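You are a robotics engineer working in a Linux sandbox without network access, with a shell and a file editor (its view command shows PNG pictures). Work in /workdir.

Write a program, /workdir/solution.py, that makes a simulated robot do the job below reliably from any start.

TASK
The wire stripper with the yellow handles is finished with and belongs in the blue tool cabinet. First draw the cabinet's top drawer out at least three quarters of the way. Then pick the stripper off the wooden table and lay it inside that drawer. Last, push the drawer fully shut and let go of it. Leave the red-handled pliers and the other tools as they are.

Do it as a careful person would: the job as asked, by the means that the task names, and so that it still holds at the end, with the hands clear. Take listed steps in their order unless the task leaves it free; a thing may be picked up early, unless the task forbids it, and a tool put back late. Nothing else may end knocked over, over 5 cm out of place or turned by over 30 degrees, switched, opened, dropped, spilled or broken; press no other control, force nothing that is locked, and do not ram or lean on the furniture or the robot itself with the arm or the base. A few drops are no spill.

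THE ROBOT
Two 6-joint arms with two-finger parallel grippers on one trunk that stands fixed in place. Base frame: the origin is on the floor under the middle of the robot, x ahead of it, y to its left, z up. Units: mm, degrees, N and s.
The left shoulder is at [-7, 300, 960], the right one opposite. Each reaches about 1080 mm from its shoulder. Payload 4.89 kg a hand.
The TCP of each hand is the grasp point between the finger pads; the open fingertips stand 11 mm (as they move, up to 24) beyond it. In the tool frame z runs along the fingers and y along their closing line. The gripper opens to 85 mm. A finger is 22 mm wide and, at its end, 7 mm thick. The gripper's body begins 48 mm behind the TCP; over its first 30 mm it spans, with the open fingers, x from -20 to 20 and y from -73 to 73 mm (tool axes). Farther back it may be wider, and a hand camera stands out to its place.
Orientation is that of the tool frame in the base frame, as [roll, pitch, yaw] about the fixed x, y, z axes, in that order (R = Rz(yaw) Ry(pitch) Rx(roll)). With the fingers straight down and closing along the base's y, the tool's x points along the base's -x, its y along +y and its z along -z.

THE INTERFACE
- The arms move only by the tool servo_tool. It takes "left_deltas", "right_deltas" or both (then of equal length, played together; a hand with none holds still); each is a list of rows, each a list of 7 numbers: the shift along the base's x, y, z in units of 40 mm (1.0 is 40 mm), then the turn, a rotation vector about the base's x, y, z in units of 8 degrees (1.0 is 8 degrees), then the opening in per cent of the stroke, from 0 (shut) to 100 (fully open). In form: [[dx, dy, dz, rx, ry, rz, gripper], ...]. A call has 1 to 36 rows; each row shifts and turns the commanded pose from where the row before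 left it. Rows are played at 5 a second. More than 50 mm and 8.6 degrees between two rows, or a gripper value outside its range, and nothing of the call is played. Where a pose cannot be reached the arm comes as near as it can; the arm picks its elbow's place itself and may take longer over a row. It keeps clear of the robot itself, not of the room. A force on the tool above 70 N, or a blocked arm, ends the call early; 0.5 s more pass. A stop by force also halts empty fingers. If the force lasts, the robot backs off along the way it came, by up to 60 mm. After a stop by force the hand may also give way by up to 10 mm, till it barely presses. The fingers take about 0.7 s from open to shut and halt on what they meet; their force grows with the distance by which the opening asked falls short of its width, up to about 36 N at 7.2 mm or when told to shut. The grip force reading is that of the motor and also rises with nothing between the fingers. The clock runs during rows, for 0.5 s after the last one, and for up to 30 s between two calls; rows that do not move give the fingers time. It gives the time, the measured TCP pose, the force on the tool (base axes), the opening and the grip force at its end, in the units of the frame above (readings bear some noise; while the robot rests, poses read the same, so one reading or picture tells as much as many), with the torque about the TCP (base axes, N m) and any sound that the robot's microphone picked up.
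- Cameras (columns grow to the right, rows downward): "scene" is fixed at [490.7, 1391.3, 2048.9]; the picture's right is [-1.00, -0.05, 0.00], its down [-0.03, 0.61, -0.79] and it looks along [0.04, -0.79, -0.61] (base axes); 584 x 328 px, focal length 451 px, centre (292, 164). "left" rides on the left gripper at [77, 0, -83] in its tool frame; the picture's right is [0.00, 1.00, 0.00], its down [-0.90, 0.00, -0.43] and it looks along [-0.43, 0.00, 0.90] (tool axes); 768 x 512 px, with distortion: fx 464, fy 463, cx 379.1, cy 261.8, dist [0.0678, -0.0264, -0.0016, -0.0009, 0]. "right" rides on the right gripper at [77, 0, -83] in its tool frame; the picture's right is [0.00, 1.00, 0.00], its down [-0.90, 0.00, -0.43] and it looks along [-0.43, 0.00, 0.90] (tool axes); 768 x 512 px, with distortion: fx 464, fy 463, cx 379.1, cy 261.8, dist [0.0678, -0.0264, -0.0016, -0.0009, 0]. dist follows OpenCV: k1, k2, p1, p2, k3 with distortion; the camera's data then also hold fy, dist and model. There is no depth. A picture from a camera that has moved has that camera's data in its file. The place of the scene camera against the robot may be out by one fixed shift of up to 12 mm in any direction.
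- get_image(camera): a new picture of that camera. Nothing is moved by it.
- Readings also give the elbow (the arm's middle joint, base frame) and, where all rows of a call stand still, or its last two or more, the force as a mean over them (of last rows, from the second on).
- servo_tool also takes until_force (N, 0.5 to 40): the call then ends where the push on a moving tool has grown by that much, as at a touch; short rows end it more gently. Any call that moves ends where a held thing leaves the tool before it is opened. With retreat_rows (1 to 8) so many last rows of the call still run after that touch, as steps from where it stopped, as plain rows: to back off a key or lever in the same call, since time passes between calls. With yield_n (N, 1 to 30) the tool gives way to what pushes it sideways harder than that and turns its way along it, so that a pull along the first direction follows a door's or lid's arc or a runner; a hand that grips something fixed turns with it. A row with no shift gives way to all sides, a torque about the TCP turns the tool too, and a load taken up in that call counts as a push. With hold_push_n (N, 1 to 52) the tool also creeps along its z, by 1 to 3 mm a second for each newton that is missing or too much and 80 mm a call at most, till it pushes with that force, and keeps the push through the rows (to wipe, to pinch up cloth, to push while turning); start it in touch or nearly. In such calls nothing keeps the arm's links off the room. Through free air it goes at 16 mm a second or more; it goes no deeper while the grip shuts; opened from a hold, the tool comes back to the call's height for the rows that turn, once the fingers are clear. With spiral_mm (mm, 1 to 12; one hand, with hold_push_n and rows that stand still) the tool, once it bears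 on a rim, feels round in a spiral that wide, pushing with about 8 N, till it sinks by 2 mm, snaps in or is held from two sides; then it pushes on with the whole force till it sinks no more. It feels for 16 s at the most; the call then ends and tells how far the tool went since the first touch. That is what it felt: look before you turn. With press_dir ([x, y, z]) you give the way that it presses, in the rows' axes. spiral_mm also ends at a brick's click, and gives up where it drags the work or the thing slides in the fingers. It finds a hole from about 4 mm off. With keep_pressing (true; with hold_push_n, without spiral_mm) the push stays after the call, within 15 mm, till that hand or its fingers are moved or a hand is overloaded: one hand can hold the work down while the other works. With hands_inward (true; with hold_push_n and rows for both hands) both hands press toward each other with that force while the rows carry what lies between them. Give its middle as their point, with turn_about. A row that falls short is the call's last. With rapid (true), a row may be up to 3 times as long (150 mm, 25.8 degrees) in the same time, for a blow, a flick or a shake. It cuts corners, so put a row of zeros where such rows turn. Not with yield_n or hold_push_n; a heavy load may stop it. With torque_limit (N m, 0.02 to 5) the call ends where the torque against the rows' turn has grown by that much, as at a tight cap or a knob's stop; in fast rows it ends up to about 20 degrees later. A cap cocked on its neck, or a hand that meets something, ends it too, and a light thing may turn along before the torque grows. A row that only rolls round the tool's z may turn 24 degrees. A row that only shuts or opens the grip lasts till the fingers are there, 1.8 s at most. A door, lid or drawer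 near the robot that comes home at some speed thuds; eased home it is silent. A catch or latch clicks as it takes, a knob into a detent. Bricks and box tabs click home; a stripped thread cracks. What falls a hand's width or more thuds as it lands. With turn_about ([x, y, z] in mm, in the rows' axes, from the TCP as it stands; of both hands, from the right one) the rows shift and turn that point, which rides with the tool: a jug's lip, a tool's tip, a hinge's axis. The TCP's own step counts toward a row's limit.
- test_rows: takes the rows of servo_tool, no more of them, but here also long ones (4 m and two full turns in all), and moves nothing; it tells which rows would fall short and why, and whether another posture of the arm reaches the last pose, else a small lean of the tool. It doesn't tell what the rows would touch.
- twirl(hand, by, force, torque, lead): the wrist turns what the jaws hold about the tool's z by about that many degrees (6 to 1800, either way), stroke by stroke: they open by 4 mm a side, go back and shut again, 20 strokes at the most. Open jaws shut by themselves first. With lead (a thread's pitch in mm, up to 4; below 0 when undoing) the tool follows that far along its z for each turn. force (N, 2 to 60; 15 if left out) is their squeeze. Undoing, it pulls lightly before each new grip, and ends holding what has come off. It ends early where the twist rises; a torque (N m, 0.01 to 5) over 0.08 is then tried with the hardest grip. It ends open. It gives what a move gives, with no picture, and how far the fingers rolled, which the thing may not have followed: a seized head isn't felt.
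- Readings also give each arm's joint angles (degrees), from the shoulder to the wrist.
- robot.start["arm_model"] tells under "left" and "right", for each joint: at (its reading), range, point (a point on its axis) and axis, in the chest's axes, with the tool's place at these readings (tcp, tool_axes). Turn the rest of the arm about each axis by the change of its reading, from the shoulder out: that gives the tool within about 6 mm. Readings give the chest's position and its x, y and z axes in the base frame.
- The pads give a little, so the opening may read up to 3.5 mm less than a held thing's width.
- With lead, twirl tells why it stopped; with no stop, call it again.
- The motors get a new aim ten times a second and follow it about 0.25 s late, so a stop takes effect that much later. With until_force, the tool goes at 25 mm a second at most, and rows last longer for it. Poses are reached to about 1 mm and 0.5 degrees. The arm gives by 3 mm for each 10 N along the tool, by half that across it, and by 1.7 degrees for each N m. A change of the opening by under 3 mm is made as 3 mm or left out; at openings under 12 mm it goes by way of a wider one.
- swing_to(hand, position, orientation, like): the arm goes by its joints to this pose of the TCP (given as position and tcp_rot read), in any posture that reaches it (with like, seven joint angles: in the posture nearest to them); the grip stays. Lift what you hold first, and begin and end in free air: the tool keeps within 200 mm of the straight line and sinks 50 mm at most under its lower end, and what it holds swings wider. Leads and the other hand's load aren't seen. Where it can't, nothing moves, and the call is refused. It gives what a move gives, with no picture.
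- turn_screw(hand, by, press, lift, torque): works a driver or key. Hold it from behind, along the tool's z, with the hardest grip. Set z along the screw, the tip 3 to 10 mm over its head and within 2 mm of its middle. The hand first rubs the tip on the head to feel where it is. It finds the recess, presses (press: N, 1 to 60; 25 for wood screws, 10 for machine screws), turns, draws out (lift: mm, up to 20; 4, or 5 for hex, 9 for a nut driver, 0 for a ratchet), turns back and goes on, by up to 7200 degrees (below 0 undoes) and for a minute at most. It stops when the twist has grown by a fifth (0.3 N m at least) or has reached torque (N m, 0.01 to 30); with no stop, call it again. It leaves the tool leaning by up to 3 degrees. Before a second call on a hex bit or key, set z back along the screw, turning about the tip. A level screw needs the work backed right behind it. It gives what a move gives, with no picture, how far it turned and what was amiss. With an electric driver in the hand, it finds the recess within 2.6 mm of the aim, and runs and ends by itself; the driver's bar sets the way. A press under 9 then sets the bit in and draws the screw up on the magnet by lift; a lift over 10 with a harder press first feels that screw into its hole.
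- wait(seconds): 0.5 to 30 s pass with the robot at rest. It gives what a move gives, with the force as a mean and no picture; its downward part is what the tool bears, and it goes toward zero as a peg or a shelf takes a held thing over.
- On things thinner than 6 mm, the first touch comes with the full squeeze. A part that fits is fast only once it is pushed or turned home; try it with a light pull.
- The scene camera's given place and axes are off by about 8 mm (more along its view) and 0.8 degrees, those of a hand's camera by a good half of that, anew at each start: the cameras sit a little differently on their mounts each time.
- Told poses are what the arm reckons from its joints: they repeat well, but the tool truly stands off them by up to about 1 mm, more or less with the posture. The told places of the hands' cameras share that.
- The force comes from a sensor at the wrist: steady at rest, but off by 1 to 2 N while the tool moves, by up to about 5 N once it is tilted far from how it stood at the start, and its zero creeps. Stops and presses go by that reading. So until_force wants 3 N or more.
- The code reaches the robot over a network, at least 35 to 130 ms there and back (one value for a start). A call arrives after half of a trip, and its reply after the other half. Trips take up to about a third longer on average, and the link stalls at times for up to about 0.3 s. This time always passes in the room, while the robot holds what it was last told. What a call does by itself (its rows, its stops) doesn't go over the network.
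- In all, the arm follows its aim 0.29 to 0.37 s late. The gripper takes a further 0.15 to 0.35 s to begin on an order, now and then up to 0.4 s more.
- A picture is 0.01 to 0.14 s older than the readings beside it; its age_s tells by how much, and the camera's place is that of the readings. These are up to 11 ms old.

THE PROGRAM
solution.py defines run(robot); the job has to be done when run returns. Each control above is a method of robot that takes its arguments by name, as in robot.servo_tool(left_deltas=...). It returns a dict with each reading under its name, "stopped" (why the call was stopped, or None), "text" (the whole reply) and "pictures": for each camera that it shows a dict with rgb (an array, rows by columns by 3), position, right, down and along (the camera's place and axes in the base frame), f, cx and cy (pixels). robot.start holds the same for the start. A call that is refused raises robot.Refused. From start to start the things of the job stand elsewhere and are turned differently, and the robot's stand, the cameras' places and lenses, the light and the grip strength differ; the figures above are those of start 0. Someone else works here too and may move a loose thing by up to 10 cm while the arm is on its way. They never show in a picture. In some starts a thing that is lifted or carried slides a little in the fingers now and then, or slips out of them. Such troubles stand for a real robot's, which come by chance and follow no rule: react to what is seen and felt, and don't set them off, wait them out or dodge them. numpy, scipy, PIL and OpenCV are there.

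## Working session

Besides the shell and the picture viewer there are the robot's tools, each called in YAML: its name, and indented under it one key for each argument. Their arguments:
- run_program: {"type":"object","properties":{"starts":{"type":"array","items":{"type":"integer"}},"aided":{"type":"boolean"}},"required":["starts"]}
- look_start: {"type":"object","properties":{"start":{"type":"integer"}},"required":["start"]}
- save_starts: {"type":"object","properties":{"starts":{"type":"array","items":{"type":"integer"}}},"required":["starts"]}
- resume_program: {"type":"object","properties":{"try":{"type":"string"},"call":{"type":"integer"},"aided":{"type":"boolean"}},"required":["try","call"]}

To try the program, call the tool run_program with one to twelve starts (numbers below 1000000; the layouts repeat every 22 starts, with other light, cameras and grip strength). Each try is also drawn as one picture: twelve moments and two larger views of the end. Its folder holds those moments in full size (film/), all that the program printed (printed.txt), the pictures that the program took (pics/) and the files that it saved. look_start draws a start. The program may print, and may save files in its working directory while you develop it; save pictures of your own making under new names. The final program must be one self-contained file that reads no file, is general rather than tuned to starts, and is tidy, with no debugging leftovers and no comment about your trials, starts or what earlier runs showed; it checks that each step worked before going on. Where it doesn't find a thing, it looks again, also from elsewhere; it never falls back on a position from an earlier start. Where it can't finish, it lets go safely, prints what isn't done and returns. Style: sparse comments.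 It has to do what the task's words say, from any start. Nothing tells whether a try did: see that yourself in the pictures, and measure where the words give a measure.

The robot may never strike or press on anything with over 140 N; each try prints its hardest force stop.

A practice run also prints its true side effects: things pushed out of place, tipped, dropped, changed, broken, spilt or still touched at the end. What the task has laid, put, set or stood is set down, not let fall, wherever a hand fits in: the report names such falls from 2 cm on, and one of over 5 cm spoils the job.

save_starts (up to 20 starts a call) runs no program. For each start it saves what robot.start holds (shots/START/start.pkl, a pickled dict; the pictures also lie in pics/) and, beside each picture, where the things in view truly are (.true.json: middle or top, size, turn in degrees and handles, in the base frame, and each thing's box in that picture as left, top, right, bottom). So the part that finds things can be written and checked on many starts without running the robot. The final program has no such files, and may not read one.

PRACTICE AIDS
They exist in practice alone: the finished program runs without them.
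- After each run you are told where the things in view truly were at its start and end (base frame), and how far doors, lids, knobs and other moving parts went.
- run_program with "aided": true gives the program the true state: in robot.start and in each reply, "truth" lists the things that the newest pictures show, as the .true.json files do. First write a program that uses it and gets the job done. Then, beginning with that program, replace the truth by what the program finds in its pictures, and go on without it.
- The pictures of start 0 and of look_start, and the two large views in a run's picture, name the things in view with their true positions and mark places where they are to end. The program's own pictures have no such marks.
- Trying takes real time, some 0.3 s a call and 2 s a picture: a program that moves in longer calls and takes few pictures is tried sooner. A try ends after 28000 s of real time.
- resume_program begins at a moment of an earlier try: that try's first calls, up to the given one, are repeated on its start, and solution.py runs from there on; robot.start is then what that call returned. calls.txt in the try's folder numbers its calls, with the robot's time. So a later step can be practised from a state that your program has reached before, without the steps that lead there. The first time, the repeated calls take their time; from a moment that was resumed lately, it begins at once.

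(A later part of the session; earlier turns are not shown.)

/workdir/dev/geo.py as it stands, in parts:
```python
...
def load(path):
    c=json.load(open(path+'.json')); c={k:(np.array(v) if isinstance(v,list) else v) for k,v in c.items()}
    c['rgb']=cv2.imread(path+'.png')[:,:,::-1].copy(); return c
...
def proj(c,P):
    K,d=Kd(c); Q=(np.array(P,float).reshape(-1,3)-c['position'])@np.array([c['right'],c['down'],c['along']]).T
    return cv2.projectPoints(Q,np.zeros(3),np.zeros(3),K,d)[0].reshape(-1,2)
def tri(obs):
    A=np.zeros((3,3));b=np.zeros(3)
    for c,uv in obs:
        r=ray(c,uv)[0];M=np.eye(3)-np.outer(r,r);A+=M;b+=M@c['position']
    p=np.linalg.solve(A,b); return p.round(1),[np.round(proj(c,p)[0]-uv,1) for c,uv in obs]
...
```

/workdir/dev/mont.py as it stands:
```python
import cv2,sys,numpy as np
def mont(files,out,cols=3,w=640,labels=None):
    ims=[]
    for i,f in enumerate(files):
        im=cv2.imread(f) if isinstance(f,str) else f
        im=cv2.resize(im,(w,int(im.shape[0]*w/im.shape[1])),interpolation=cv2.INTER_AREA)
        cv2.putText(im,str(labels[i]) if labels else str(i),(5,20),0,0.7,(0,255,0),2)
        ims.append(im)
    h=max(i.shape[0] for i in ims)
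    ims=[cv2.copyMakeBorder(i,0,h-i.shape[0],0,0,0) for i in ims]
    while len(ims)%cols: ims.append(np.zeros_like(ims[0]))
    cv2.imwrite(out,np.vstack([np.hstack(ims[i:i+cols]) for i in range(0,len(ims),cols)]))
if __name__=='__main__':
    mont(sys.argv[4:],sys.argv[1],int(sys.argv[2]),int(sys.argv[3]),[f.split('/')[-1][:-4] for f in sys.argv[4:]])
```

View /workdir/dev/m.png

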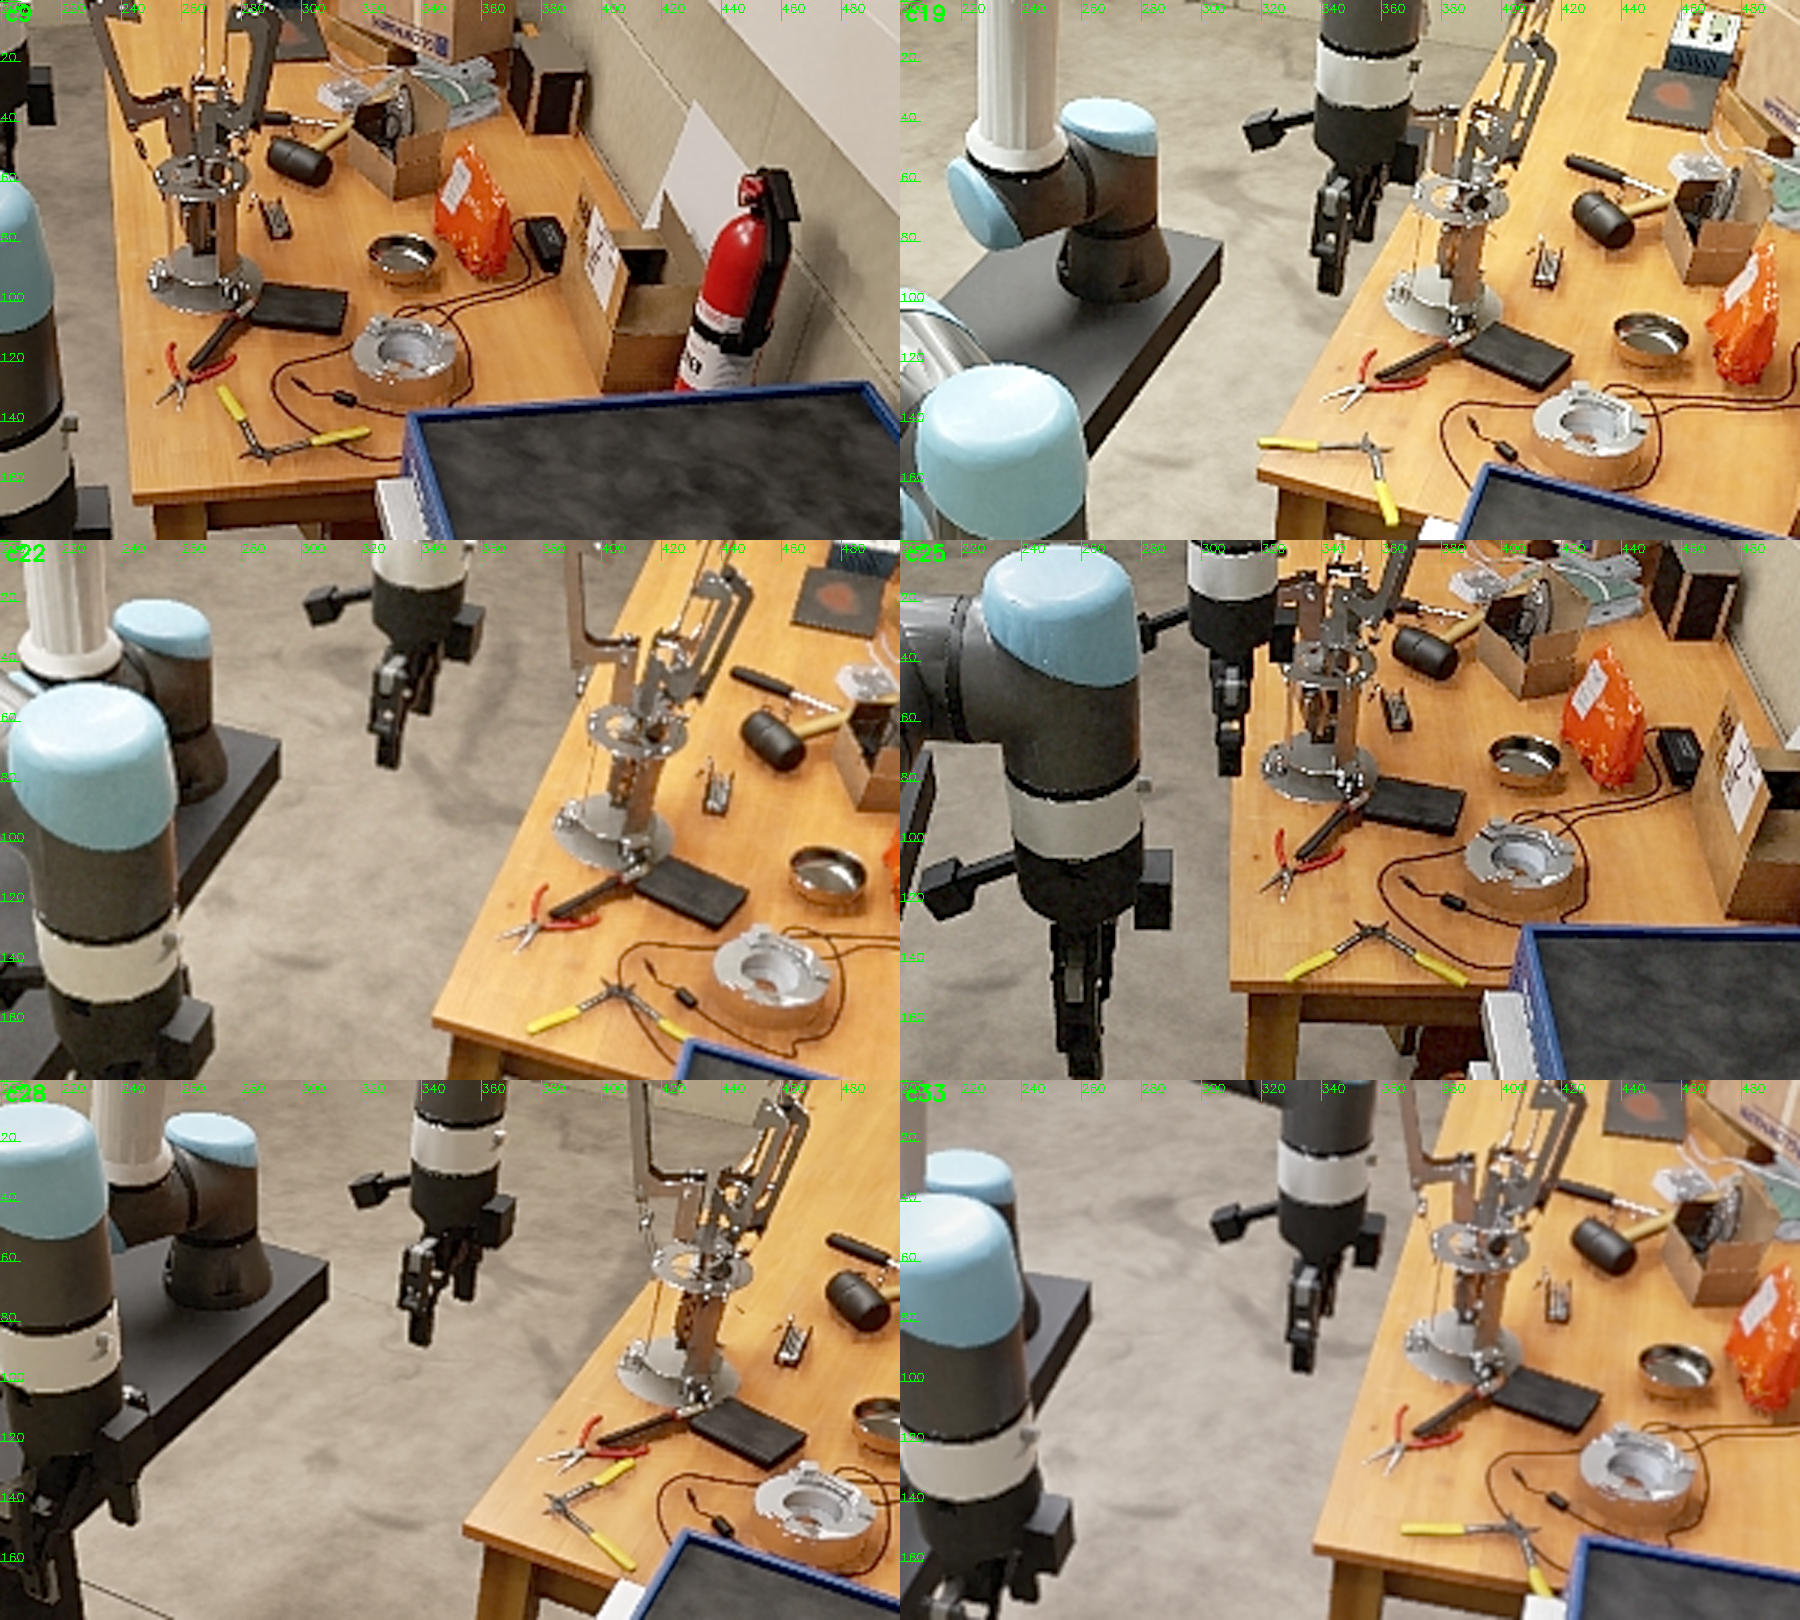

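```bash
cd /workdir; grep -E '^(right ->|left ->|stopped|time|touch|sound)' runs/004_start0/printed.txt | cut -c1-260; sed -n 1,30p runs/004_start0/printed.txt | grep -v '^left' | cut -c1-200; P=runs/004_start0/pics; python3 dev/mont.py dev/m.png 2 768 $(ls $P/*.png | grep -v 000_)
```

```text
left -> [ 500  150 1200] at [500.0, 149.8, 1200.4] [-167.9, 45.1, -90.1] F [0.4, -2.1, -0.2] T [0.2, 0.02, 0.03] gap 85.1 0.1 q [35.1, 11.3, 0.0, 75.5, 68.7, 133.4, 127.3] t 3.2 None []
left -> [ 650  150 1150] at [650.0, 149.7, 1149.4] [179.5, 45.0, -90.1] F [0.6, -2.0, 0.5] T [0.17, 0.05, 0.0] gap 85.1 0.0 q [26.3, 35.5, 0.0, 46.3, 57.5, 129.1, 125.1] t 4.8 None []
left -> [ 472  150 1200] at [472.8, 149.3, 1200.3] [180.0, 0.1, -179.9] F [-0.1, -0.2, 0.5] T [0.02, 0.0, 0.03] gap 85.1 0.1 q [17.6, -1.7, 0.0, 83.3, 81.7, 90.1, 17.6] t 8.2 None []
time: 12.2
right -> [ 690 -400  911] at [690.5, -400.0, 910.7] [90.3, 0.0, 90.1] F [0.5, 1.0, 0.7] T [0.04, 0.15, -0.12] gap 55.3 0.0 q [-17.3, 23.3, 0.0, 126.5, 59.5, -72.7, -90.0] t 13.8 None []
right -> [ 770 -400  911] at [750.2, -399.9, 909.9] [90.0, -0.1, 89.8] F [-0.4, 1.3, 0.6] T [0.04, 0.15, -0.13] gap 55.3 0.1 q [-14.7, 28.8, 0.0, 116.5, 55.3, -75.5, -89.9] t 17.3 stopped in row 14 (right hand): the force on the tool changed by as much as was 
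time: 17.3
stopped in row 14 (right hand): the force on the tool changed by as much as was asked; the commanded pose now lies on the row's line, as far along as the tool got
time: 17.3
stopped in row 14 (right hand): the force on the tool changed by as much as was asked; the commanded pose now lies on the row's line, as far along as the tool got
right -> [ 744.2 -399.9  909.9] at [744.3, -400.1, 911.1] [90.0, -0.1, 89.8] F [0.4, 0.9, 0.8] T [0.07, 0.17, -0.1] gap 55.3 0.1 q [-14.9, 28.2, 0.0, 117.5, 55.7, -75.3, -89.9] t 18.6 None []
right -> [ 744.2 -399.9  909.9] at [744.1, -400.1, 915.8] [89.0, 0.0, 90.2] F [-1.5, 1.6, 14.5] T [0.43, 0.18, -0.11] gap 23.2 36.3 q [-15.2, 28.0, 0.0, 117.7, 56.7, -74.6, -89.8] t 20.6 None []
right -> [ 742.2 -400.   911. ] at [744.1, -400.1, 915.8] [89.1, 0.0, 90.2] F [2.2, 1.4, 23.7] T [0.54, -0.18, -0.82] gap 23.2 35.8 q [-15.2, 28.0, 0.0, 117.7, 56.6, -74.6, -89.7] t 21.6 None []
right -> [ 740.2 -400.   911. ] at [743.8, -400.1, 915.7] [89.2, 0.0, 90.1] F [5.8, -0.4, 35.1] T [0.28, -0.49, 0.58] gap 23.2 36.2 q [-15.2, 28.0, 0.0, 117.7, 56.4, -74.7, -89.7] t 22.6 None []
right -> [ 738.2 -400.   911. ] at [740.7, -400.2, 915.8] [89.4, 0.1, 90.0] F [14.0, 0.6, 45.1] T [0.37, -0.76, 0.33] gap 23.2 36.0 q [-15.2, 27.7, 0.0, 118.1, 56.3, -74.7, -89.9] t 23.6 None []
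right -> [ 736.2 -400.   911. ] at [737.2, -400.1, 915.4] [89.4, 0.2, 89.9] F [12.7, 2.1, 57.0] T [0.38, -0.78, 0.43] gap 23.6 36.2 q [-15.3, 27.4, 0.0, 118.7, 56.5, -74.8, -90.0] t 24.5 None []
right -> [ 732.2 -400.   911. ] at [732.4, -400.3, 915.6] [89.5, 0.2, 89.9] F [11.9, 3.7, 66.8] T [0.35, -0.93, -0.29] gap 23.2 35.4 q [-15.5, 27.0, 0.0, 119.4, 56.8, -74.6, -90.0] t 25.5 None []
right -> [ 728.2 -400.   911. ] at [731.0, -400.0, 915.6] [89.3, 0.0, 89.9] F [-0.6, 3.4, 6.9] T [0.21, 0.01, -0.1] gap 23.2 36.1 q [-15.5, 26.7, 0.0, 119.9, 57.4, -74.6, -89.8] t 26.4 stopped in row 1 (right hand): the force on the tool passed its limit at 76
time: 26.4
stopped in row 1 (right hand): the force on the tool passed its limit at 76 N (the readings are from after the stop); the commanded pose is now the measured one
right -> [ 724.2 -400.   911. ] at [729.0, -400.1, 915.8] [89.1, 0.0, 90.0] F [7.0, 5.3, 14.2] T [0.15, 0.07, -0.76] gap 23.2 35.6 q [-15.6, 26.6, 0.0, 120.3, 57.8, -74.4, -89.7] t 27.4 None []
right -> [ 714.2 -400.   911. ] at [714.2, -400.0, 915.5] [89.1, 0.0, 90.1] F [6.0, 2.4, 25.1] T [0.19, -0.35, 0.07] gap 23.2 36.1 q [-16.3, 25.3, 0.0, 122.7, 58.9, -73.6, -89.7] t 28.5 None []
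right -> [ 704.2 -400.   911. ] at [705.3, -400.1, 915.7] [89.4, 0.0, 90.3] F [6.5, 3.5, 36.3] T [0.37, -0.7, 0.08] gap 23.2 35.9 q [-16.8, 24.5, 0.0, 124.1, 59.2, -72.9, -89.8] t 29.7 None []
right -> [ 684.2 -400.   911. ] at [685.3, -400.0, 915.6] [89.3, 0.2, 90.3] F [7.1, 4.1, 50.6] T [0.47, -0.48, 0.06] gap 23.2 36.1 q [-17.7, 22.7, 0.0, 127.4, 60.8, -71.9, -89.9] t 31.0 None []
right -> [ 644.2 -400.   911. ] at [644.8, -399.8, 915.7] [89.5, 0.2, 89.9] F [7.7, 6.1, 64.1] T [0.36, -0.75, 0.17] gap 23.2 35.5 q [-19.6, 19.0, 0.0, 134.0, 63.5, -70.6, -90.0] t 32.8 None []
right -> [ 604.2 -400.   911. ] at [633.1, -399.9, 915.6] [89.2, 0.0, 89.8] F [-1.9, 3.7, 7.1] T [0.2, -0.06, -0.16] gap 23.2 35.4 q [-20.2, 17.8, 0.0, 136.2, 64.9, -70.0, -89.7] t 34.0 stopped in row 4 (right hand): the force on the tool passed its limit at 7
time: 34.0
stopped in row 4 (right hand): the force on the tool passed its limit at 73 N (the readings are from after the stop); the commanded pose is now the measured one
right -> [ 564.2 -400.   911. ] at [568.5, -399.5, 915.7] [89.0, 0.0, 90.1] F [6.0, 3.2, 18.9] T [0.01, -0.24, 0.29] gap 23.2 35.8 q [-25.9, 11.7, 0.0, 146.8, 69.7, -64.0, -89.4] t 36.1 None []
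right -> [ 524.2 -400.   911. ] at [524.9, -399.8, 915.7] [89.2, 0.0, 90.4] F [6.6, 8.4, 34.8] T [0.52, 0.13, -0.59] gap 23.2 35.5 q [-32.2, 6.6, 0.0, 154.2, 71.7, -57.4, -89.4] t 37.9 None []
right -> [ 484.2 -400.   911. ] at [498.0, -399.7, 915.9] [89.4, 0.2, 90.3] F [7.2, 10.9, 49.1] T [0.56, -0.39, -0.72] gap 23.6 35.6 q [-37.4, 2.7, 0.0, 158.9, 72.3, -52.3, -89.7] t 39.4 None []
right -> [ 444.2 -400.   911. ] at [497.5, -400.0, 915.8] [89.4, 0.2, 90.3] F [6.2, 10.7, 49.3] T [0.55, -0.41, -0.8] gap 23.6 35.5 q [-37.6, 2.6, 0.0, 159.0, 72.3, -52.2, -89.7] t 40.4 None []
right -> [ 424.2 -400.   911. ] at [497.2, -400.1, 915.8] [89.4, 0.2, 90.2] F [6.2, 8.5, 48.1] T [0.48, -0.54, -0.16] gap 23.6 36.1 q [-37.6, 2.5, 0.0, 159.1, 72.3, -52.1, -89.7] t 41.3 None []
right -> [ 404.2 -400.   911. ] at [497.0, -400.2, 915.8] [89.4, 0.2, 90.2] F [5.9, 8.4, 48.4] T [0.47, -0.53, -0.18] gap 23.6 35.7 q [-37.7, 2.5, 0.0, 159.1, 72.3, -52.1, -89.7] t 42.3 None []
left -> [ 520 -120 1180] at [521.1, -120.0, 1179.9] [180.0, 0.1, -179.8] F [-0.2, -0.1, -0.2] T [0.03, -0.04, 0.03] gap 85.1 0.1 q [38.7, 31.0, 0.0, 44.5, 75.6, 90.1, 38.8] t 45.5 None []
left -> [ 600 -150 1100] at [600.4, -150.1, 1100.0] [179.9, 0.0, 179.7] F [-0.7, 0.4, -0.3] T [-0.07, -0.11, 0.01] gap 85.1 0.1 q [36.8, 43.0, 0.0, 36.5, 79.5, 90.1, 36.4] t 46.9 None []
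time: 12.2
right_position: [599.6, -400.1, 1000.1]
right_tcp_rot: [89.8, -0.1, 90.1]
right_contact_force: [0.3, 1.3, 1.4]
right_wrist_torque: [0.06, 0.26, -0.15]
right_finger_gap: 85.1
right_finger_force: 0.1
right_joint angles: [-22.9, -0.3, 0.0, 137.1, 47.0, -67.0, -89.9]
right_elbow: [60.9, -412.8, 1384.9]
chest position: [-0.1, -0.1, 960.1]
chest axes: [[1.0, 0.0, 0.0], [0.0, 1.0, 0.0], [0.0, 0.0, 1.0]]
right -> [ 690 -400  911] at [690.5, -400.0, 910.7] [90.3, 0.0, 90.1] F [0.5, 1.0, 0.7] T [0.04, 0.15, -0.12] gap 55.3 0.0 q [-17.3, 23.3, 0.0, 126.5, 59.5, -72.7, -90.0] t 13.8 None []
right -> [ 770 -400  911] at [750.2, -399.9, 909.9] [90.0, -0.1, 89.8] F [-0.4, 1.3, 0.6] T [0.04, 0.15, -0.13] gap 55.3 0.1 q [-14.7, 28.8, 0.0, 116.5, 55.3, -75.5, -89.9] t 17.3 stopped in row 14 (r
time: 17.3
```

View /workdir/dev/m.png

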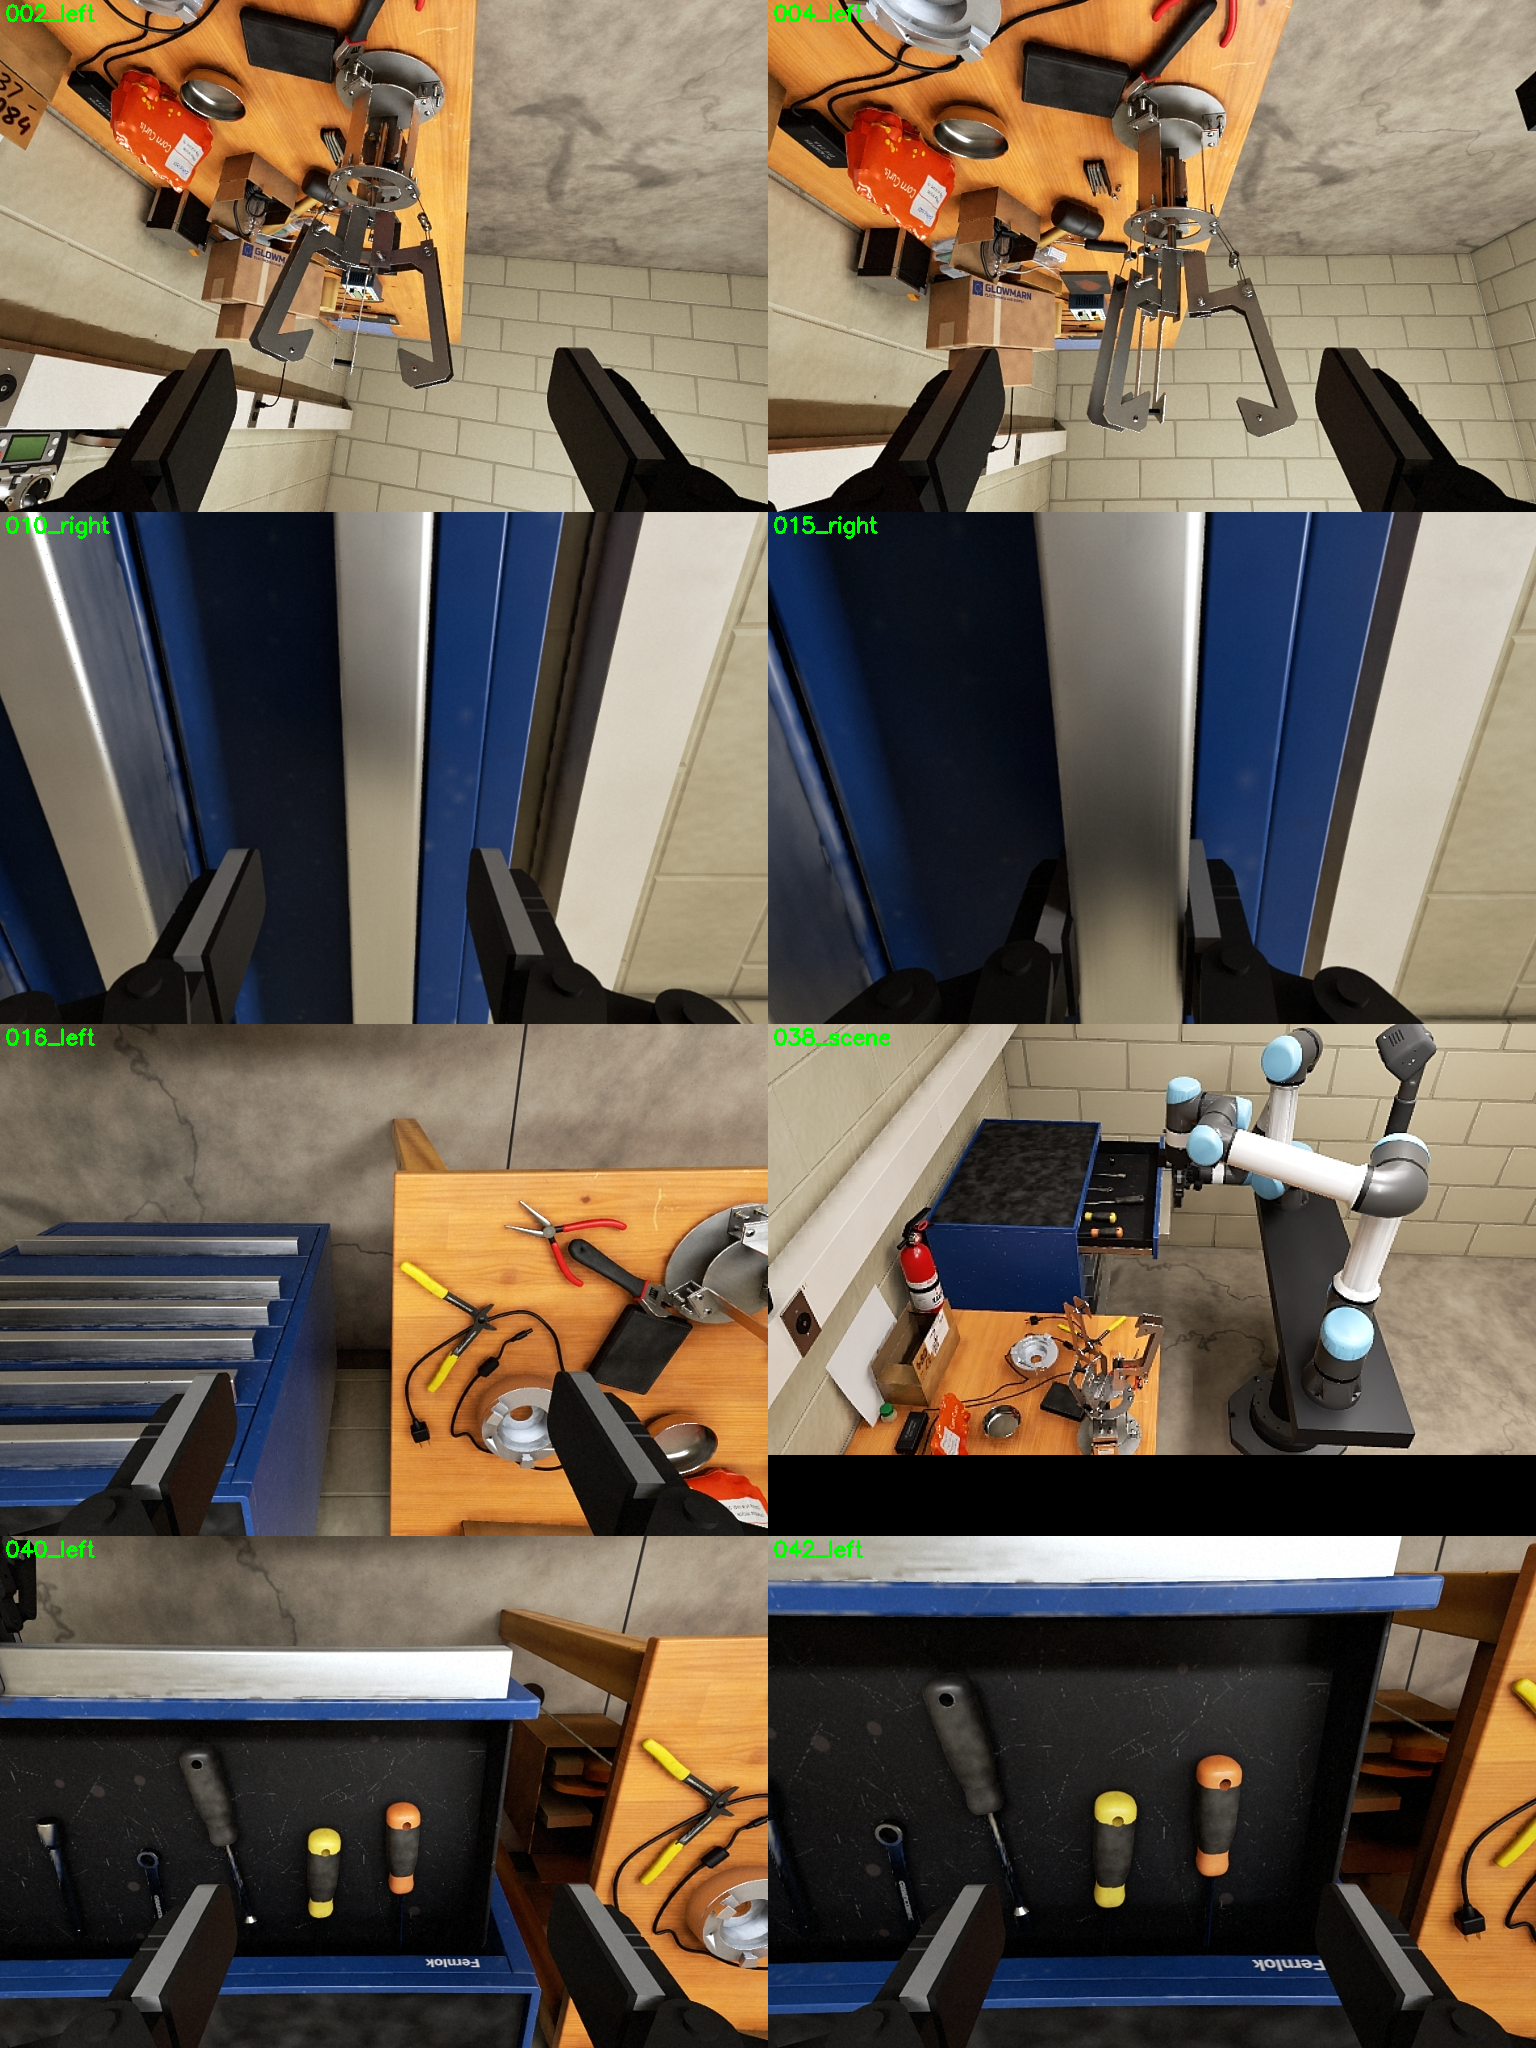

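```bash
cd /workdir/dev; cat >> geo.py <<'E'
def ortho(c,x0,x1,y0,y1,z,k=2):
    xs=np.arange(x1,x0,-1/k); ys=np.arange(y1,y0,-1/k)
    X,Y=np.meshgrid(xs,ys,indexing='ij'); P=np.stack([X,Y,np.full_like(X,z)],-1).reshape(-1,3)
    uv=proj(c,P).astype(np.float32).reshape(*X.shape,2)
    im=cv2.remap(c['rgb'][:,:,::-1].copy(),uv[...,0],uv[...,1],cv2.INTER_LINEAR)
    im=(255*(im/255.)**0.6).astype(np.uint8)
    for x in range(int(x0)//50*50+50,int(x1),50): cv2.putText(im,str(x),(0,int((x1-x)*k)),0,0.4,(0,255,0)); cv2.line(im,(0,int((x1-x)*k)),(30,int((x1-x)*k)),(0,255,0))
    for y in range(int(y0)//50*50+50,int(y1),50): cv2.putText(im,str(y),(int((y1-y)*k),12),0,0.4,(0,255,0)); cv2.line(im,(int((y1-y)*k),0),(int((y1-y)*k),30),(0,255,0))
    return im
E
python3 -c "
from geo import *
np.set_printoptions(suppress=True,precision=0)
P='../runs/004_start0/pics/'
a,b,c,d,e=[load(P+n) for n in ['002_left','004_left','040_left','042_left','016_left']]
print('claw',tri([(a,[292,352]),(b,[369,418])]),tri([(a,[415,369]),(b,[491,419])]),tri([(a,[430,255]),(b,[478,293])]),tri([(a,[342,361]),(b,[387,412])]))
print('front top corner',tri([(c,[539,163]),(d,[674,40])]),tri([(c,[540,181]),(d,[669,73])]),'side wall',tri([(c,[511,184]),(d,[622,76])]))
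print('floor corner',tri([(c,[486,215]),(d,[566,143])]))
print('orange',tri([(c,[404,267]),(d,[450,243])]),tri([(c,[197,229]),(d,[179,187])]))
print('table',tri([(c,[649,101]),(e,[395,151])]))
print('logo',tri([(c,[478,425]),(d,[553,456])]))
print('cab corner',tri([(c,[536,453]),(e,[252,484])]))
cv2.imwrite('m.png',np.hstack([ortho(c,480,900,-500,0,852,1.8),ortho(d,480,900,-500,0,852,1.8)]))
"
```

```text
claw (array([ 658.,  520., 1148.]), [array([ 1., -2.]), array([-0.,  2.])]) (array([ 530.,  556., 1146.]), [array([-0.,  0.]), array([ 0., -0.])]) (array([ 529.,  570., 1006.]), [array([ 0., -0.]), array([-0.,  0.])]) (array([ 637.,  656., 1137.]), [array([ 0., -0.]), array([-0.,  0.])])
front top corner (array([527.,  -2., 919.]), [array([-0., -0.]), array([0., 0.])]) (array([542.,   4., 913.]), [array([0., 0.]), array([-0., -0.])]) side wall (array([544., -18., 911.]), [array([-1., -1.]), array([2., 1.])])
floor corner (array([589., -21., 858.]), [array([-0., -0.]), array([0., 0.])])
orange (array([691., -86., 774.]), [array([3., 6.]), array([-4., -7.])]) (array([ 650., -338.,  745.]), [array([-3.,  1.]), array([ 3., -1.])])
table (array([510., 169., 733.]), [array([0., 3.]), array([-0., -3.])])
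logo (array([759., -35., 958.]), [array([-4., 11.]), array([  4., -15.])])
cab corner (array([791.,  26., 954.]), [array([2., 6.]), array([ 0., -6.])])
```

View /workdir/dev/m.png

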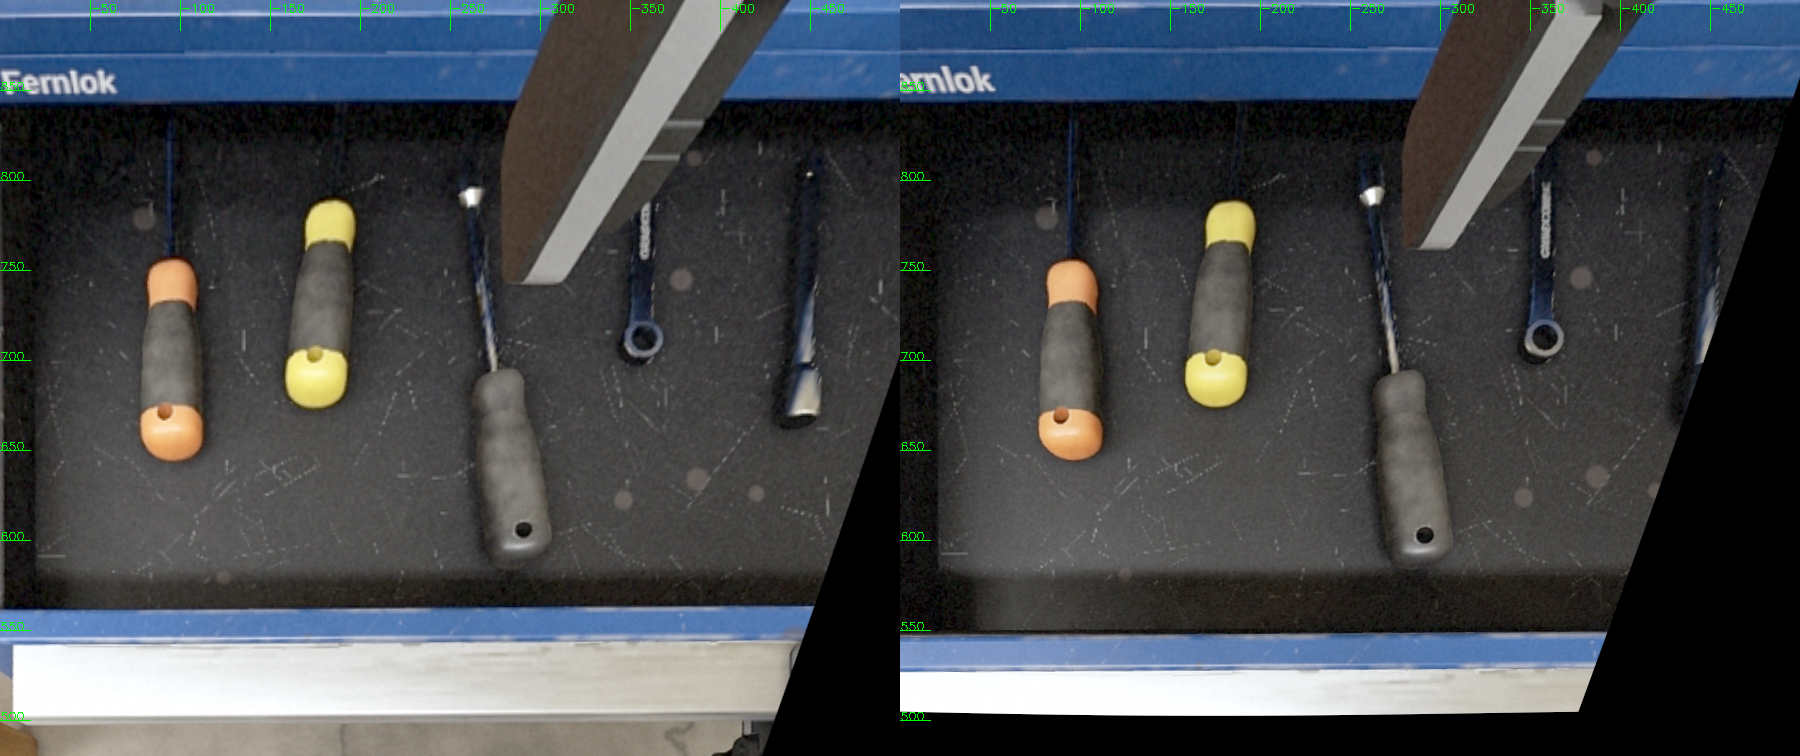

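```bash
cd /workdir/dev; cat > p_kin.py <<'E'
UP = np.array([0.0, 0.0, 1.0])


def unit(v):
    v = np.asarray(v, float)
    return v / np.linalg.norm(v)


def heading(deg):
    return np.array([np.cos(np.radians(deg)), np.sin(np.radians(deg)), 0.0])


def wrap(deg):
    return (deg + 180.0) % 360.0 - 180.0


def turn(axis, deg):
    return Rotation.from_rotvec(unit(axis) * np.radians(deg)).as_matrix()


def tool_frame(z, x):
    z = unit(z)
    x = unit(x - z * (x @ z))
    return np.column_stack([x, np.cross(z, x), z])


def facing(yaw, tilt=0.0):
    """Fingers down, leaning by tilt toward yaw; the camera looks toward yaw."""
    t = np.radians(tilt)
    return tool_frame(heading(yaw) * np.sin(t) - UP * np.cos(t), -heading(yaw) * np.cos(t) - UP * np.sin(t))


class Kinematics:
    """Closed-form inverse kinematics of one arm, and spheres that wrap its links."""

    def __init__(self, start, hand):
        model = start["arm_model"][hand]
        chest = np.array(start["chest position"])
        joints = [0, 1, 3, 4, 5, 6]
        points = np.vstack([np.array(model["point"])[joints], model["tcp"]]) + chest
        axes = np.array(model["axis"])[joints]
        for i, angle in enumerate(np.array(model["at"])[joints]):
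            back = turn(axes[i], -angle)
            points[i + 1:] = (points[i + 1:] - points[i]) @ back.T + points[i]
            axes[i + 1:] = axes[i + 1:] @ back.T
        self.limits = np.array(model["range"])[joints]
        self.base = points[0]
        self.side = np.sign(points[1, 1] - points[0, 1])
        self.shoulder_out = points[1, 1] - points[0, 1]
        self.wrist_out = points[4, 1] - points[0, 1]
        self.upper = points[2, 2] - points[1, 2]
        self.fore = points[3, 2] - points[2, 2]
        self.wrist = points[5, 0] - points[4, 0]
        self.tool = abs(points[6, 1] - points[4, 1])

    def solve(self, p, R, flip=False):
        """Joint angles, sphere centres and radii; None if the pose is out of reach."""
        x, z = R[:, 0], R[:, 2]
        w = p - self.tool * z
        d = w - self.base
        rho = np.hypot(d[0], d[1])
        if rho < abs(self.wrist_out) + 40:
            return None
        yaw = np.degrees(np.arctan2(d[1], d[0]) - np.arcsin(self.wrist_out / rho))
        ahead, across = heading(yaw), heading(yaw + 90)
        a = np.cross(z, across)
        if np.linalg.norm(a) < 0.05:
            return None
        a = unit(a) * (-1 if flip else 1)
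        knuckle = w - self.wrist * a
        r, h = (knuckle - self.base) @ ahead, knuckle[2] - self.base[2]
        c = (r * r + h * h - self.upper ** 2 - self.fore ** 2) / (2 * self.upper * self.fore)
        if abs(c) > 1:
            return None
        bend = np.arccos(c)
        lift = np.arctan2(r, h) - np.arctan2(self.fore * np.sin(bend), self.upper + self.fore * c)
        pitch = np.degrees(lift + bend - np.arctan2(-a[2], a @ ahead))
        sweep = np.degrees(np.arccos(np.clip(self.side * (z @ across), -1, 1))) * (-1 if flip else 1)
        roll = np.degrees(np.arctan2(self.side * (np.cross(-a, x) @ z), -a @ x))
        q = np.array([wrap(self.side * yaw), np.degrees(lift), np.degrees(bend),
                      (pitch + 76) % 360 - 76, sweep, roll])
        elbow = self.base + self.upper * (np.sin(lift) * ahead + np.cos(lift) * UP)
        out = self.side * across
        inner, shoulder = abs(self.wrist_out), abs(self.shoulder_out)
        links = [(self.base, self.base + (shoulder + 10) * out, 62, 3),
                 (self.base + shoulder * out, elbow + shoulder * out, 52, 7),
                 (elbow, elbow + (shoulder + 10) * out, 62, 3),
                 (elbow, knuckle - inner * out, 45, 8),
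                 (knuckle - (inner + 15) * out, knuckle, 44, 4),
                 (knuckle - 15 * a, w, 44, 3),
                 (w - 15 * z, p - 115 * z, 42, 4),
                 (p + 80 * x - 88 * z, p - 48 * x - 105 * z, 24, 2)]
        centres = np.vstack([np.linspace(u, v, n) for u, v, _, n in links])
        radii = np.concatenate([[radius] * n for _, _, radius, n in links])
        return q, centres, radii
E
cat > t_kin.py <<'E'
import numpy as np,pickle
from scipy.spatial.transform import Rotation
exec(open('p_kin.py').read())
np.set_printoptions(suppress=True,precision=1)
st=pickle.load(open('../shots/0/start.pkl','rb'))
K={h:Kinematics(st,h) for h in('left','right')}
def R(e): return Rotation.from_euler('xyz',e,degrees=True).as_matrix()
for h,p,e,f,q in [('left',[472.8,35.5,1168.8],[-179.9,0,-180],0,[29.2, 7.7, 0.0, 78.0, 85.7, 89.9, 29.2]),
 ('right',[514.6,-505.1,1104.8],[-180,0,179.9],0,[-27.5, -6.4, 0.0, 101.6, 95.2, 90.0, -27.3]),
 ('left',[500.0,149.8,1200.4],[-167.9,45.1,-90.1],0,[35.1, 11.3, 0.0, 75.5, 68.7, 133.4, 127.3]),
 ('right',[690.5,-400.0,910.7],[90.3,0,90.1],1,[-17.3, 23.3, 0.0, 126.5, 59.5, -72.7, -90.0]),
 ('right',[689.5,-399.8,889.0],[14.6,89.8,14.4],0,[-17.1, 58.8, 0.0, 121.1, 270.1, 73.1, 0.1]),
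 ('left',[680.2,40.3,880.2],[-106.7,0.3,179.9],0,[1.3, 44.6, 0.0, 100.3, 149.2, 16.7, 4.2])]:
    print(K[h].solve(np.array(p),R(e),f)[0],q)
E
python3 t_kin.py
```

```text
[29.2  7.7 78.  85.7 89.9 29.2] [29.2, 7.7, 0.0, 78.0, 85.7, 89.9, 29.2]
[-27.4  -6.5 101.7  95.2  90.  -27.3] [-27.5, -6.4, 0.0, 101.6, 95.2, 90.0, -27.3]
[ 35.1  11.3  75.5  68.7 133.4 127.3] [35.1, 11.3, 0.0, 75.5, 68.7, 133.4, 127.3]
[-17.2  23.3 126.4  59.4 -72.7 -90.1] [-17.3, 23.3, 0.0, 126.5, 59.5, -72.7, -90.0]
[-17.1  58.8 121.  270.   73.1   0.1] [-17.1, 58.8, 0.0, 121.1, 270.1, 73.1, 0.1]
[  1.3  44.5 100.3 149.1  16.7   4.1] [1.3, 44.6, 0.0, 100.3, 149.2, 16.7, 4.2]
```

```bash
cd /workdir/dev; cat > t_plan.py <<'E'
import numpy as np,pickle
from scipy.spatial.transform import Rotation
exec(open('p_kin.py').read())
np.set_printoptions(suppress=True,precision=0,linewidth=200)
st=pickle.load(open('../shots/0/start.pkl','rb'))
K={h:Kinematics(st,h) for h in('left','right')}
def box(P,lo,hi):
    d=np.maximum(np.array(lo)-P,P-np.array(hi)); return np.linalg.norm(np.maximum(d,0),axis=1)+np.minimum(d.max(1),0)
def pair(a,ra,b,rb): return (np.linalg.norm(a[:,None]-b[None],axis=2)-ra[:,None]-rb[None]).min()
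POLE=np.vstack([np.linspace([-56,0,800],[-35,0,1450],18),[-10,0,1560]]);PR=np.array([32]*18+[110])
def park(h):
    s=1 if h=='left' else -1
    return K[h].solve(np.array([430,s*480,1250.]),facing(0))
def margins(h,p,R,flip,o,yaw,s,other):
    r=K[h].solve(p,R,flip)
    if r is None: return None,None
    q,C,rad=r; L=K[h].limits
    m={}
    m['lim']=3*np.minimum(q-L[:,0],L[:,1]-q).min()
    m['elbow']=4*min(157-q[2],q[2]-15); m['sing']=3*(min(abs(q[4]),180-abs(q[4]))-8)
    m['plate']=(box(C[3:],[-115,-560,0],[185,560,800])-rad[3:]).min()
    m['pole']=pair(C,rad,POLE,PR); m['other']=pair(C,rad,other[1],other[2])
    m['self']=pair(C[25:],rad[25:],C[:10],rad[:10])
    Q=(C-o)@np.column_stack([heading(yaw),heading(yaw+90),UP])
    m['cab']=2*(box(Q,[0,-345,0],[520,345,970])-rad).min()
    m['drawer']=2*(box(Q,[-s,-320,835],[0,320,930])-rad).min()
    return m,q
for hx,hy,yaw in [(738,-320,0),(838,-320,0),(838,-270,0),(738,-370,0),(588,-320,0),(638,-320,0),(588,-220,0),(888,-370,0),(819,366,45),(783,331,45),(650,250,45),(100,800,90)]:
    o=np.array([hx-2,hy,0.]); print(hx,hy,yaw)
    for h in ['left','right']:
        other=park('right' if h=='left' else 'left'); best=[]
        for lat in range(-240,241,60):
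            for sk in range(-30,31,10):
                for sx in (1,-1):
                    R=tool_frame(heading(yaw+sk),sx*heading(yaw+sk+90)); w=(1e9,)
                    qs=[]
                    for e,s in [(-50,0),(8,0),(-100,108),(-200,208),(-302,310),(-340,310)]:
                        p=o+e*heading(yaw)+lat*heading(yaw+90)+916*UP
                        m,q=margins(h,p,R,True,o,yaw,s,other)
                        if m is None: w=(-999,'reach');break
                        k=min(m,key=m.get); qs.append(q)
                        if m[k]<w[0]: w=(round(m[k]),k,e)
                    best.append((w,lat,sk,sx,qs))
        best.sort(key=lambda t:-t[0][0]+abs(t[2])*.1)
        for b in best[:2]: print('    ',h,b[:4],*(b[4][1:2]+b[4][-1:]))
E
python3 t_plan.py
```

```text
738 -320 0
     left ((72, 'plate', -302), 240, -10, 1) [  34.   47.   80.   37. -114.   90.] [  61.   30.  113.   53. -141.   90.]
     left ((72, 'plate', -302), 240, -10, -1) [  34.   47.   80.   37. -114.  -90.] [  61.   30.  113.   53. -141.  -90.]
     right ((72, 'plate', -302), 240, 0, 1) [  24.   38.   97.   45. -114.  -90.] [  52.   19.  132.   62. -142.  -90.]
     right ((72, 'plate', -302), 240, 0, -1) [  24.   38.   97.   45. -114.   90.] [  52.   19.  132.   62. -142.   90.]
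838 -320 0
     left ((93, 'plate', -340), 180, -20, -1) [  30.   59.   56.   25. -100.  -90.] [  51.   35.  104.   48. -121.  -90.]
     left ((93, 'plate', -340), 240, -20, -1) [ 26.  54.  66.  30. -96. -90.] [  47.   30.  113.   53. -117.  -90.]
     right ((88, 'plate', -340), 180, -10, -1) [  18.   46.   81.   37. -118.   90.] [  38.   22.  128.   60. -138.   90.]
     right ((88, 'plate', -340), 240, 10, 1) [ 16.  45.  84.  39. -96. -90.] [  34.   20.  132.   61. -114.  -90.]
838 -270 0
     left ((93, 'plate', -340), 120, -20, -1) [  31.   60.   54.   24. -101.  -90.] [  52.   36.  102.   48. -122.  -90.]
     left ((93, 'plate', -340), 180, -20, -1) [ 26.  55.  65.  29. -96. -90.] [  48.   31.  112.   52. -118.  -90.]
     right ((93, 'plate', -340), 240, 20, 1) [ 17.  47.  80.  37. -87. -90.] [  35.   21.  129.   60. -105.  -90.]
     right ((88, 'plate', -340), 120, -10, -1) [  17.   46.   82.   38. -117.   90.] [  36.   21.  130.   60. -136.   90.]
738 -370 0
     left ((72, 'plate', -340), 240, -20, -1) [  34.   49.   77.   35. -104.  -90.] [  61.   31.  111.   52. -131.  -90.]
     left ((70, 'drawer', -302), 180, -30, -1) [ 35.  52.  70.  32. -95. -90.] [  60.   33.  106.   50. -120.  -90.]
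     right ((67, 'elbow', -340), 240, 0, 1) [  19.   36.  102.   48. -109.  -90.] [  46.   15.  140.   65. -136.  -90.]
     right ((67, 'elbow', -340), 240, 0, -1) [  19.   36.  102.   48. -109.   90.] [  46.   15.  140.   65. -136.   90.]
588 -320 0
     left ((27, 'lim', -340), 180, -10, 1) [  47.   42.   89.   41. -127.   90.] [  81.   35.  104.   48. -161.   90.]
     left ((14, 'other', -340), 180, -10, -1) [  47.   42.   89.   41. -127.  -90.] [  81.   35.  104.   48. -161.  -90.]
     right ((49, 'lim', -340), 240, 10, 1) [  27.   25.  121.   57. -107.  -90.] [  74.   14.  141.   65. -154.  -90.]
     right ((49, 'lim', -340), 240, 10, -1) [  27.   25.  121.   57. -107.   90.] [  74.   14.  141.   65. -154.   90.]
638 -320 0
     left ((61, 'pole', -340), 240, -30, -1) [ 31.  36. 101.  47. -91. -90.] [  65.   22.  128.   60. -125.  -90.]
     left ((52, 'pole', -340), 180, -30, -1) [ 36.  40.  93.  43. -96. -90.] [  69.   27.  118.   55. -129.  -90.]
     right ((63, 'elbow', -340), 240, 10, 1) [  24.   29.  115.   54. -104.  -90.] [  64.   14.  141.   65. -144.  -90.]
     right ((63, 'elbow', -340), 240, 10, -1) [  24.   29.  115.   54. -104.   90.] [  64.   14.  141.   65. -144.   90.]
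588 -220 0
     left ((50, 'elbow', -302), 240, -30, -1) [ 22.  26. 120.  56. -82. -90.] [  66.   12.  144.   67. -126.  -90.]
     left ((47, 'pole', -340), 240, -20, 1) [ 28.  27. 118.  55. -98.  90.] [  73.   16.  138.   64. -143.   90.]
     right ((62, 'elbow', -302), 180, 20, 1) [ 26.  26. 120.  56. -96. -90.] [  71.   14.  141.   65. -141.  -90.]
     right ((56, 'pole', -340), 240, 30, 1) [ 27.  29. 115.  54. -87. -90.] [  69.   16.  138.   64. -129.  -90.]
888 -370 0
     left ((101, 'drawer', -302), 240, -20, -1) [ 28.  64.  45.  19. -98. -90.] [  46.   36.  101.   47. -116.  -90.]
     left ((91, 'elbow', 8), 240, -10, -1) [  31.   68.   38.   15. -111.  -90.] [  50.   39.   95.   44. -130.  -90.]
     right ((108, 'lim', -340), 240, 0, 1) [  14.   49.   75.   34. -104.  -90.] [  29.   22.  128.   60. -119.  -90.]
     right ((108, 'lim', -340), 240, 0, -1) [  14.   49.   75.   34. -104.   90.] [  29.   22.  128.   60. -119.   90.]
819 366 45
     left ((70, 'drawer', -302), -240, -30, -1) [  12.   62.   49.   21. -117.  -90.] [  38.   54.   66.   30. -143.  -90.]
     left ((70, 'drawer', -302), -180, -30, -1) [   9.   54.   65.   30. -114.  -90.] [  38.   46.   81.   37. -143.  -90.]
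     right ((-999, 'reach'), -240, 0, 1)
     right ((-999, 'reach'), -240, 0, -1)
783 331 45
     left ((70, 'lim', -340), -120, -30, -1) [   9.   45.   83.   39. -114.  -90.] [  42.   41.   92.   43. -147.  -90.]
     left ((70, 'drawer', -302), -60, -30, -1) [   6.   39.   95.   44. -111.  -90.] [  41.   35.  103.   48. -146.  -90.]
     right ((39, 'elbow', 8), 0, 0, 1) [ 37.  74.  25.   9. -82. -90.] [ 31.  29. 114.  54. -76. -90.]
     right ((39, 'elbow', 8), 0, 0, -1) [ 37.  74.  25.   9. -82.  90.] [ 31.  29. 114.  54. -76.  90.]
650 250 45
     left ((29, 'lim', -340), -240, -30, -1) [  25.   50.   75.   34. -130.  -90.] [  55.   55.   64.   29. -160.  -90.]
     left ((27, 'lim', -340), -180, -30, -1) [  23.   43.   88.   41. -128.  -90.] [  56.   48.   78.   36. -161.  -90.]
     right ((89, 'lim', -340), -240, -10, -1) [ 22.  51.  72.  33. -77.  90.] [ -2.  18. 134.  62. -53.  90.]
     right ((88, 'sing', -340), -240, 0, 1) [ 18.  52.  70.  32. -63. -90.] [ -8.  20. 132.  61. -37. -90.]
100 800 90
     left ((-12, 'lim', -340), -240, -20, 1) [-71.   9. 149.  68. -89.  90.] [  14.   11.  146.   67. -174.   90.]
     left ((-12, 'lim', -340), -240, -20, -1) [-71.   9. 149.  68. -89. -90.] [  14.   11.  146.   67. -174.  -90.]
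     right ((-999, 'reach'), -240, 0, 1)
     right ((-999, 'reach'), -240, 0, -1)
```

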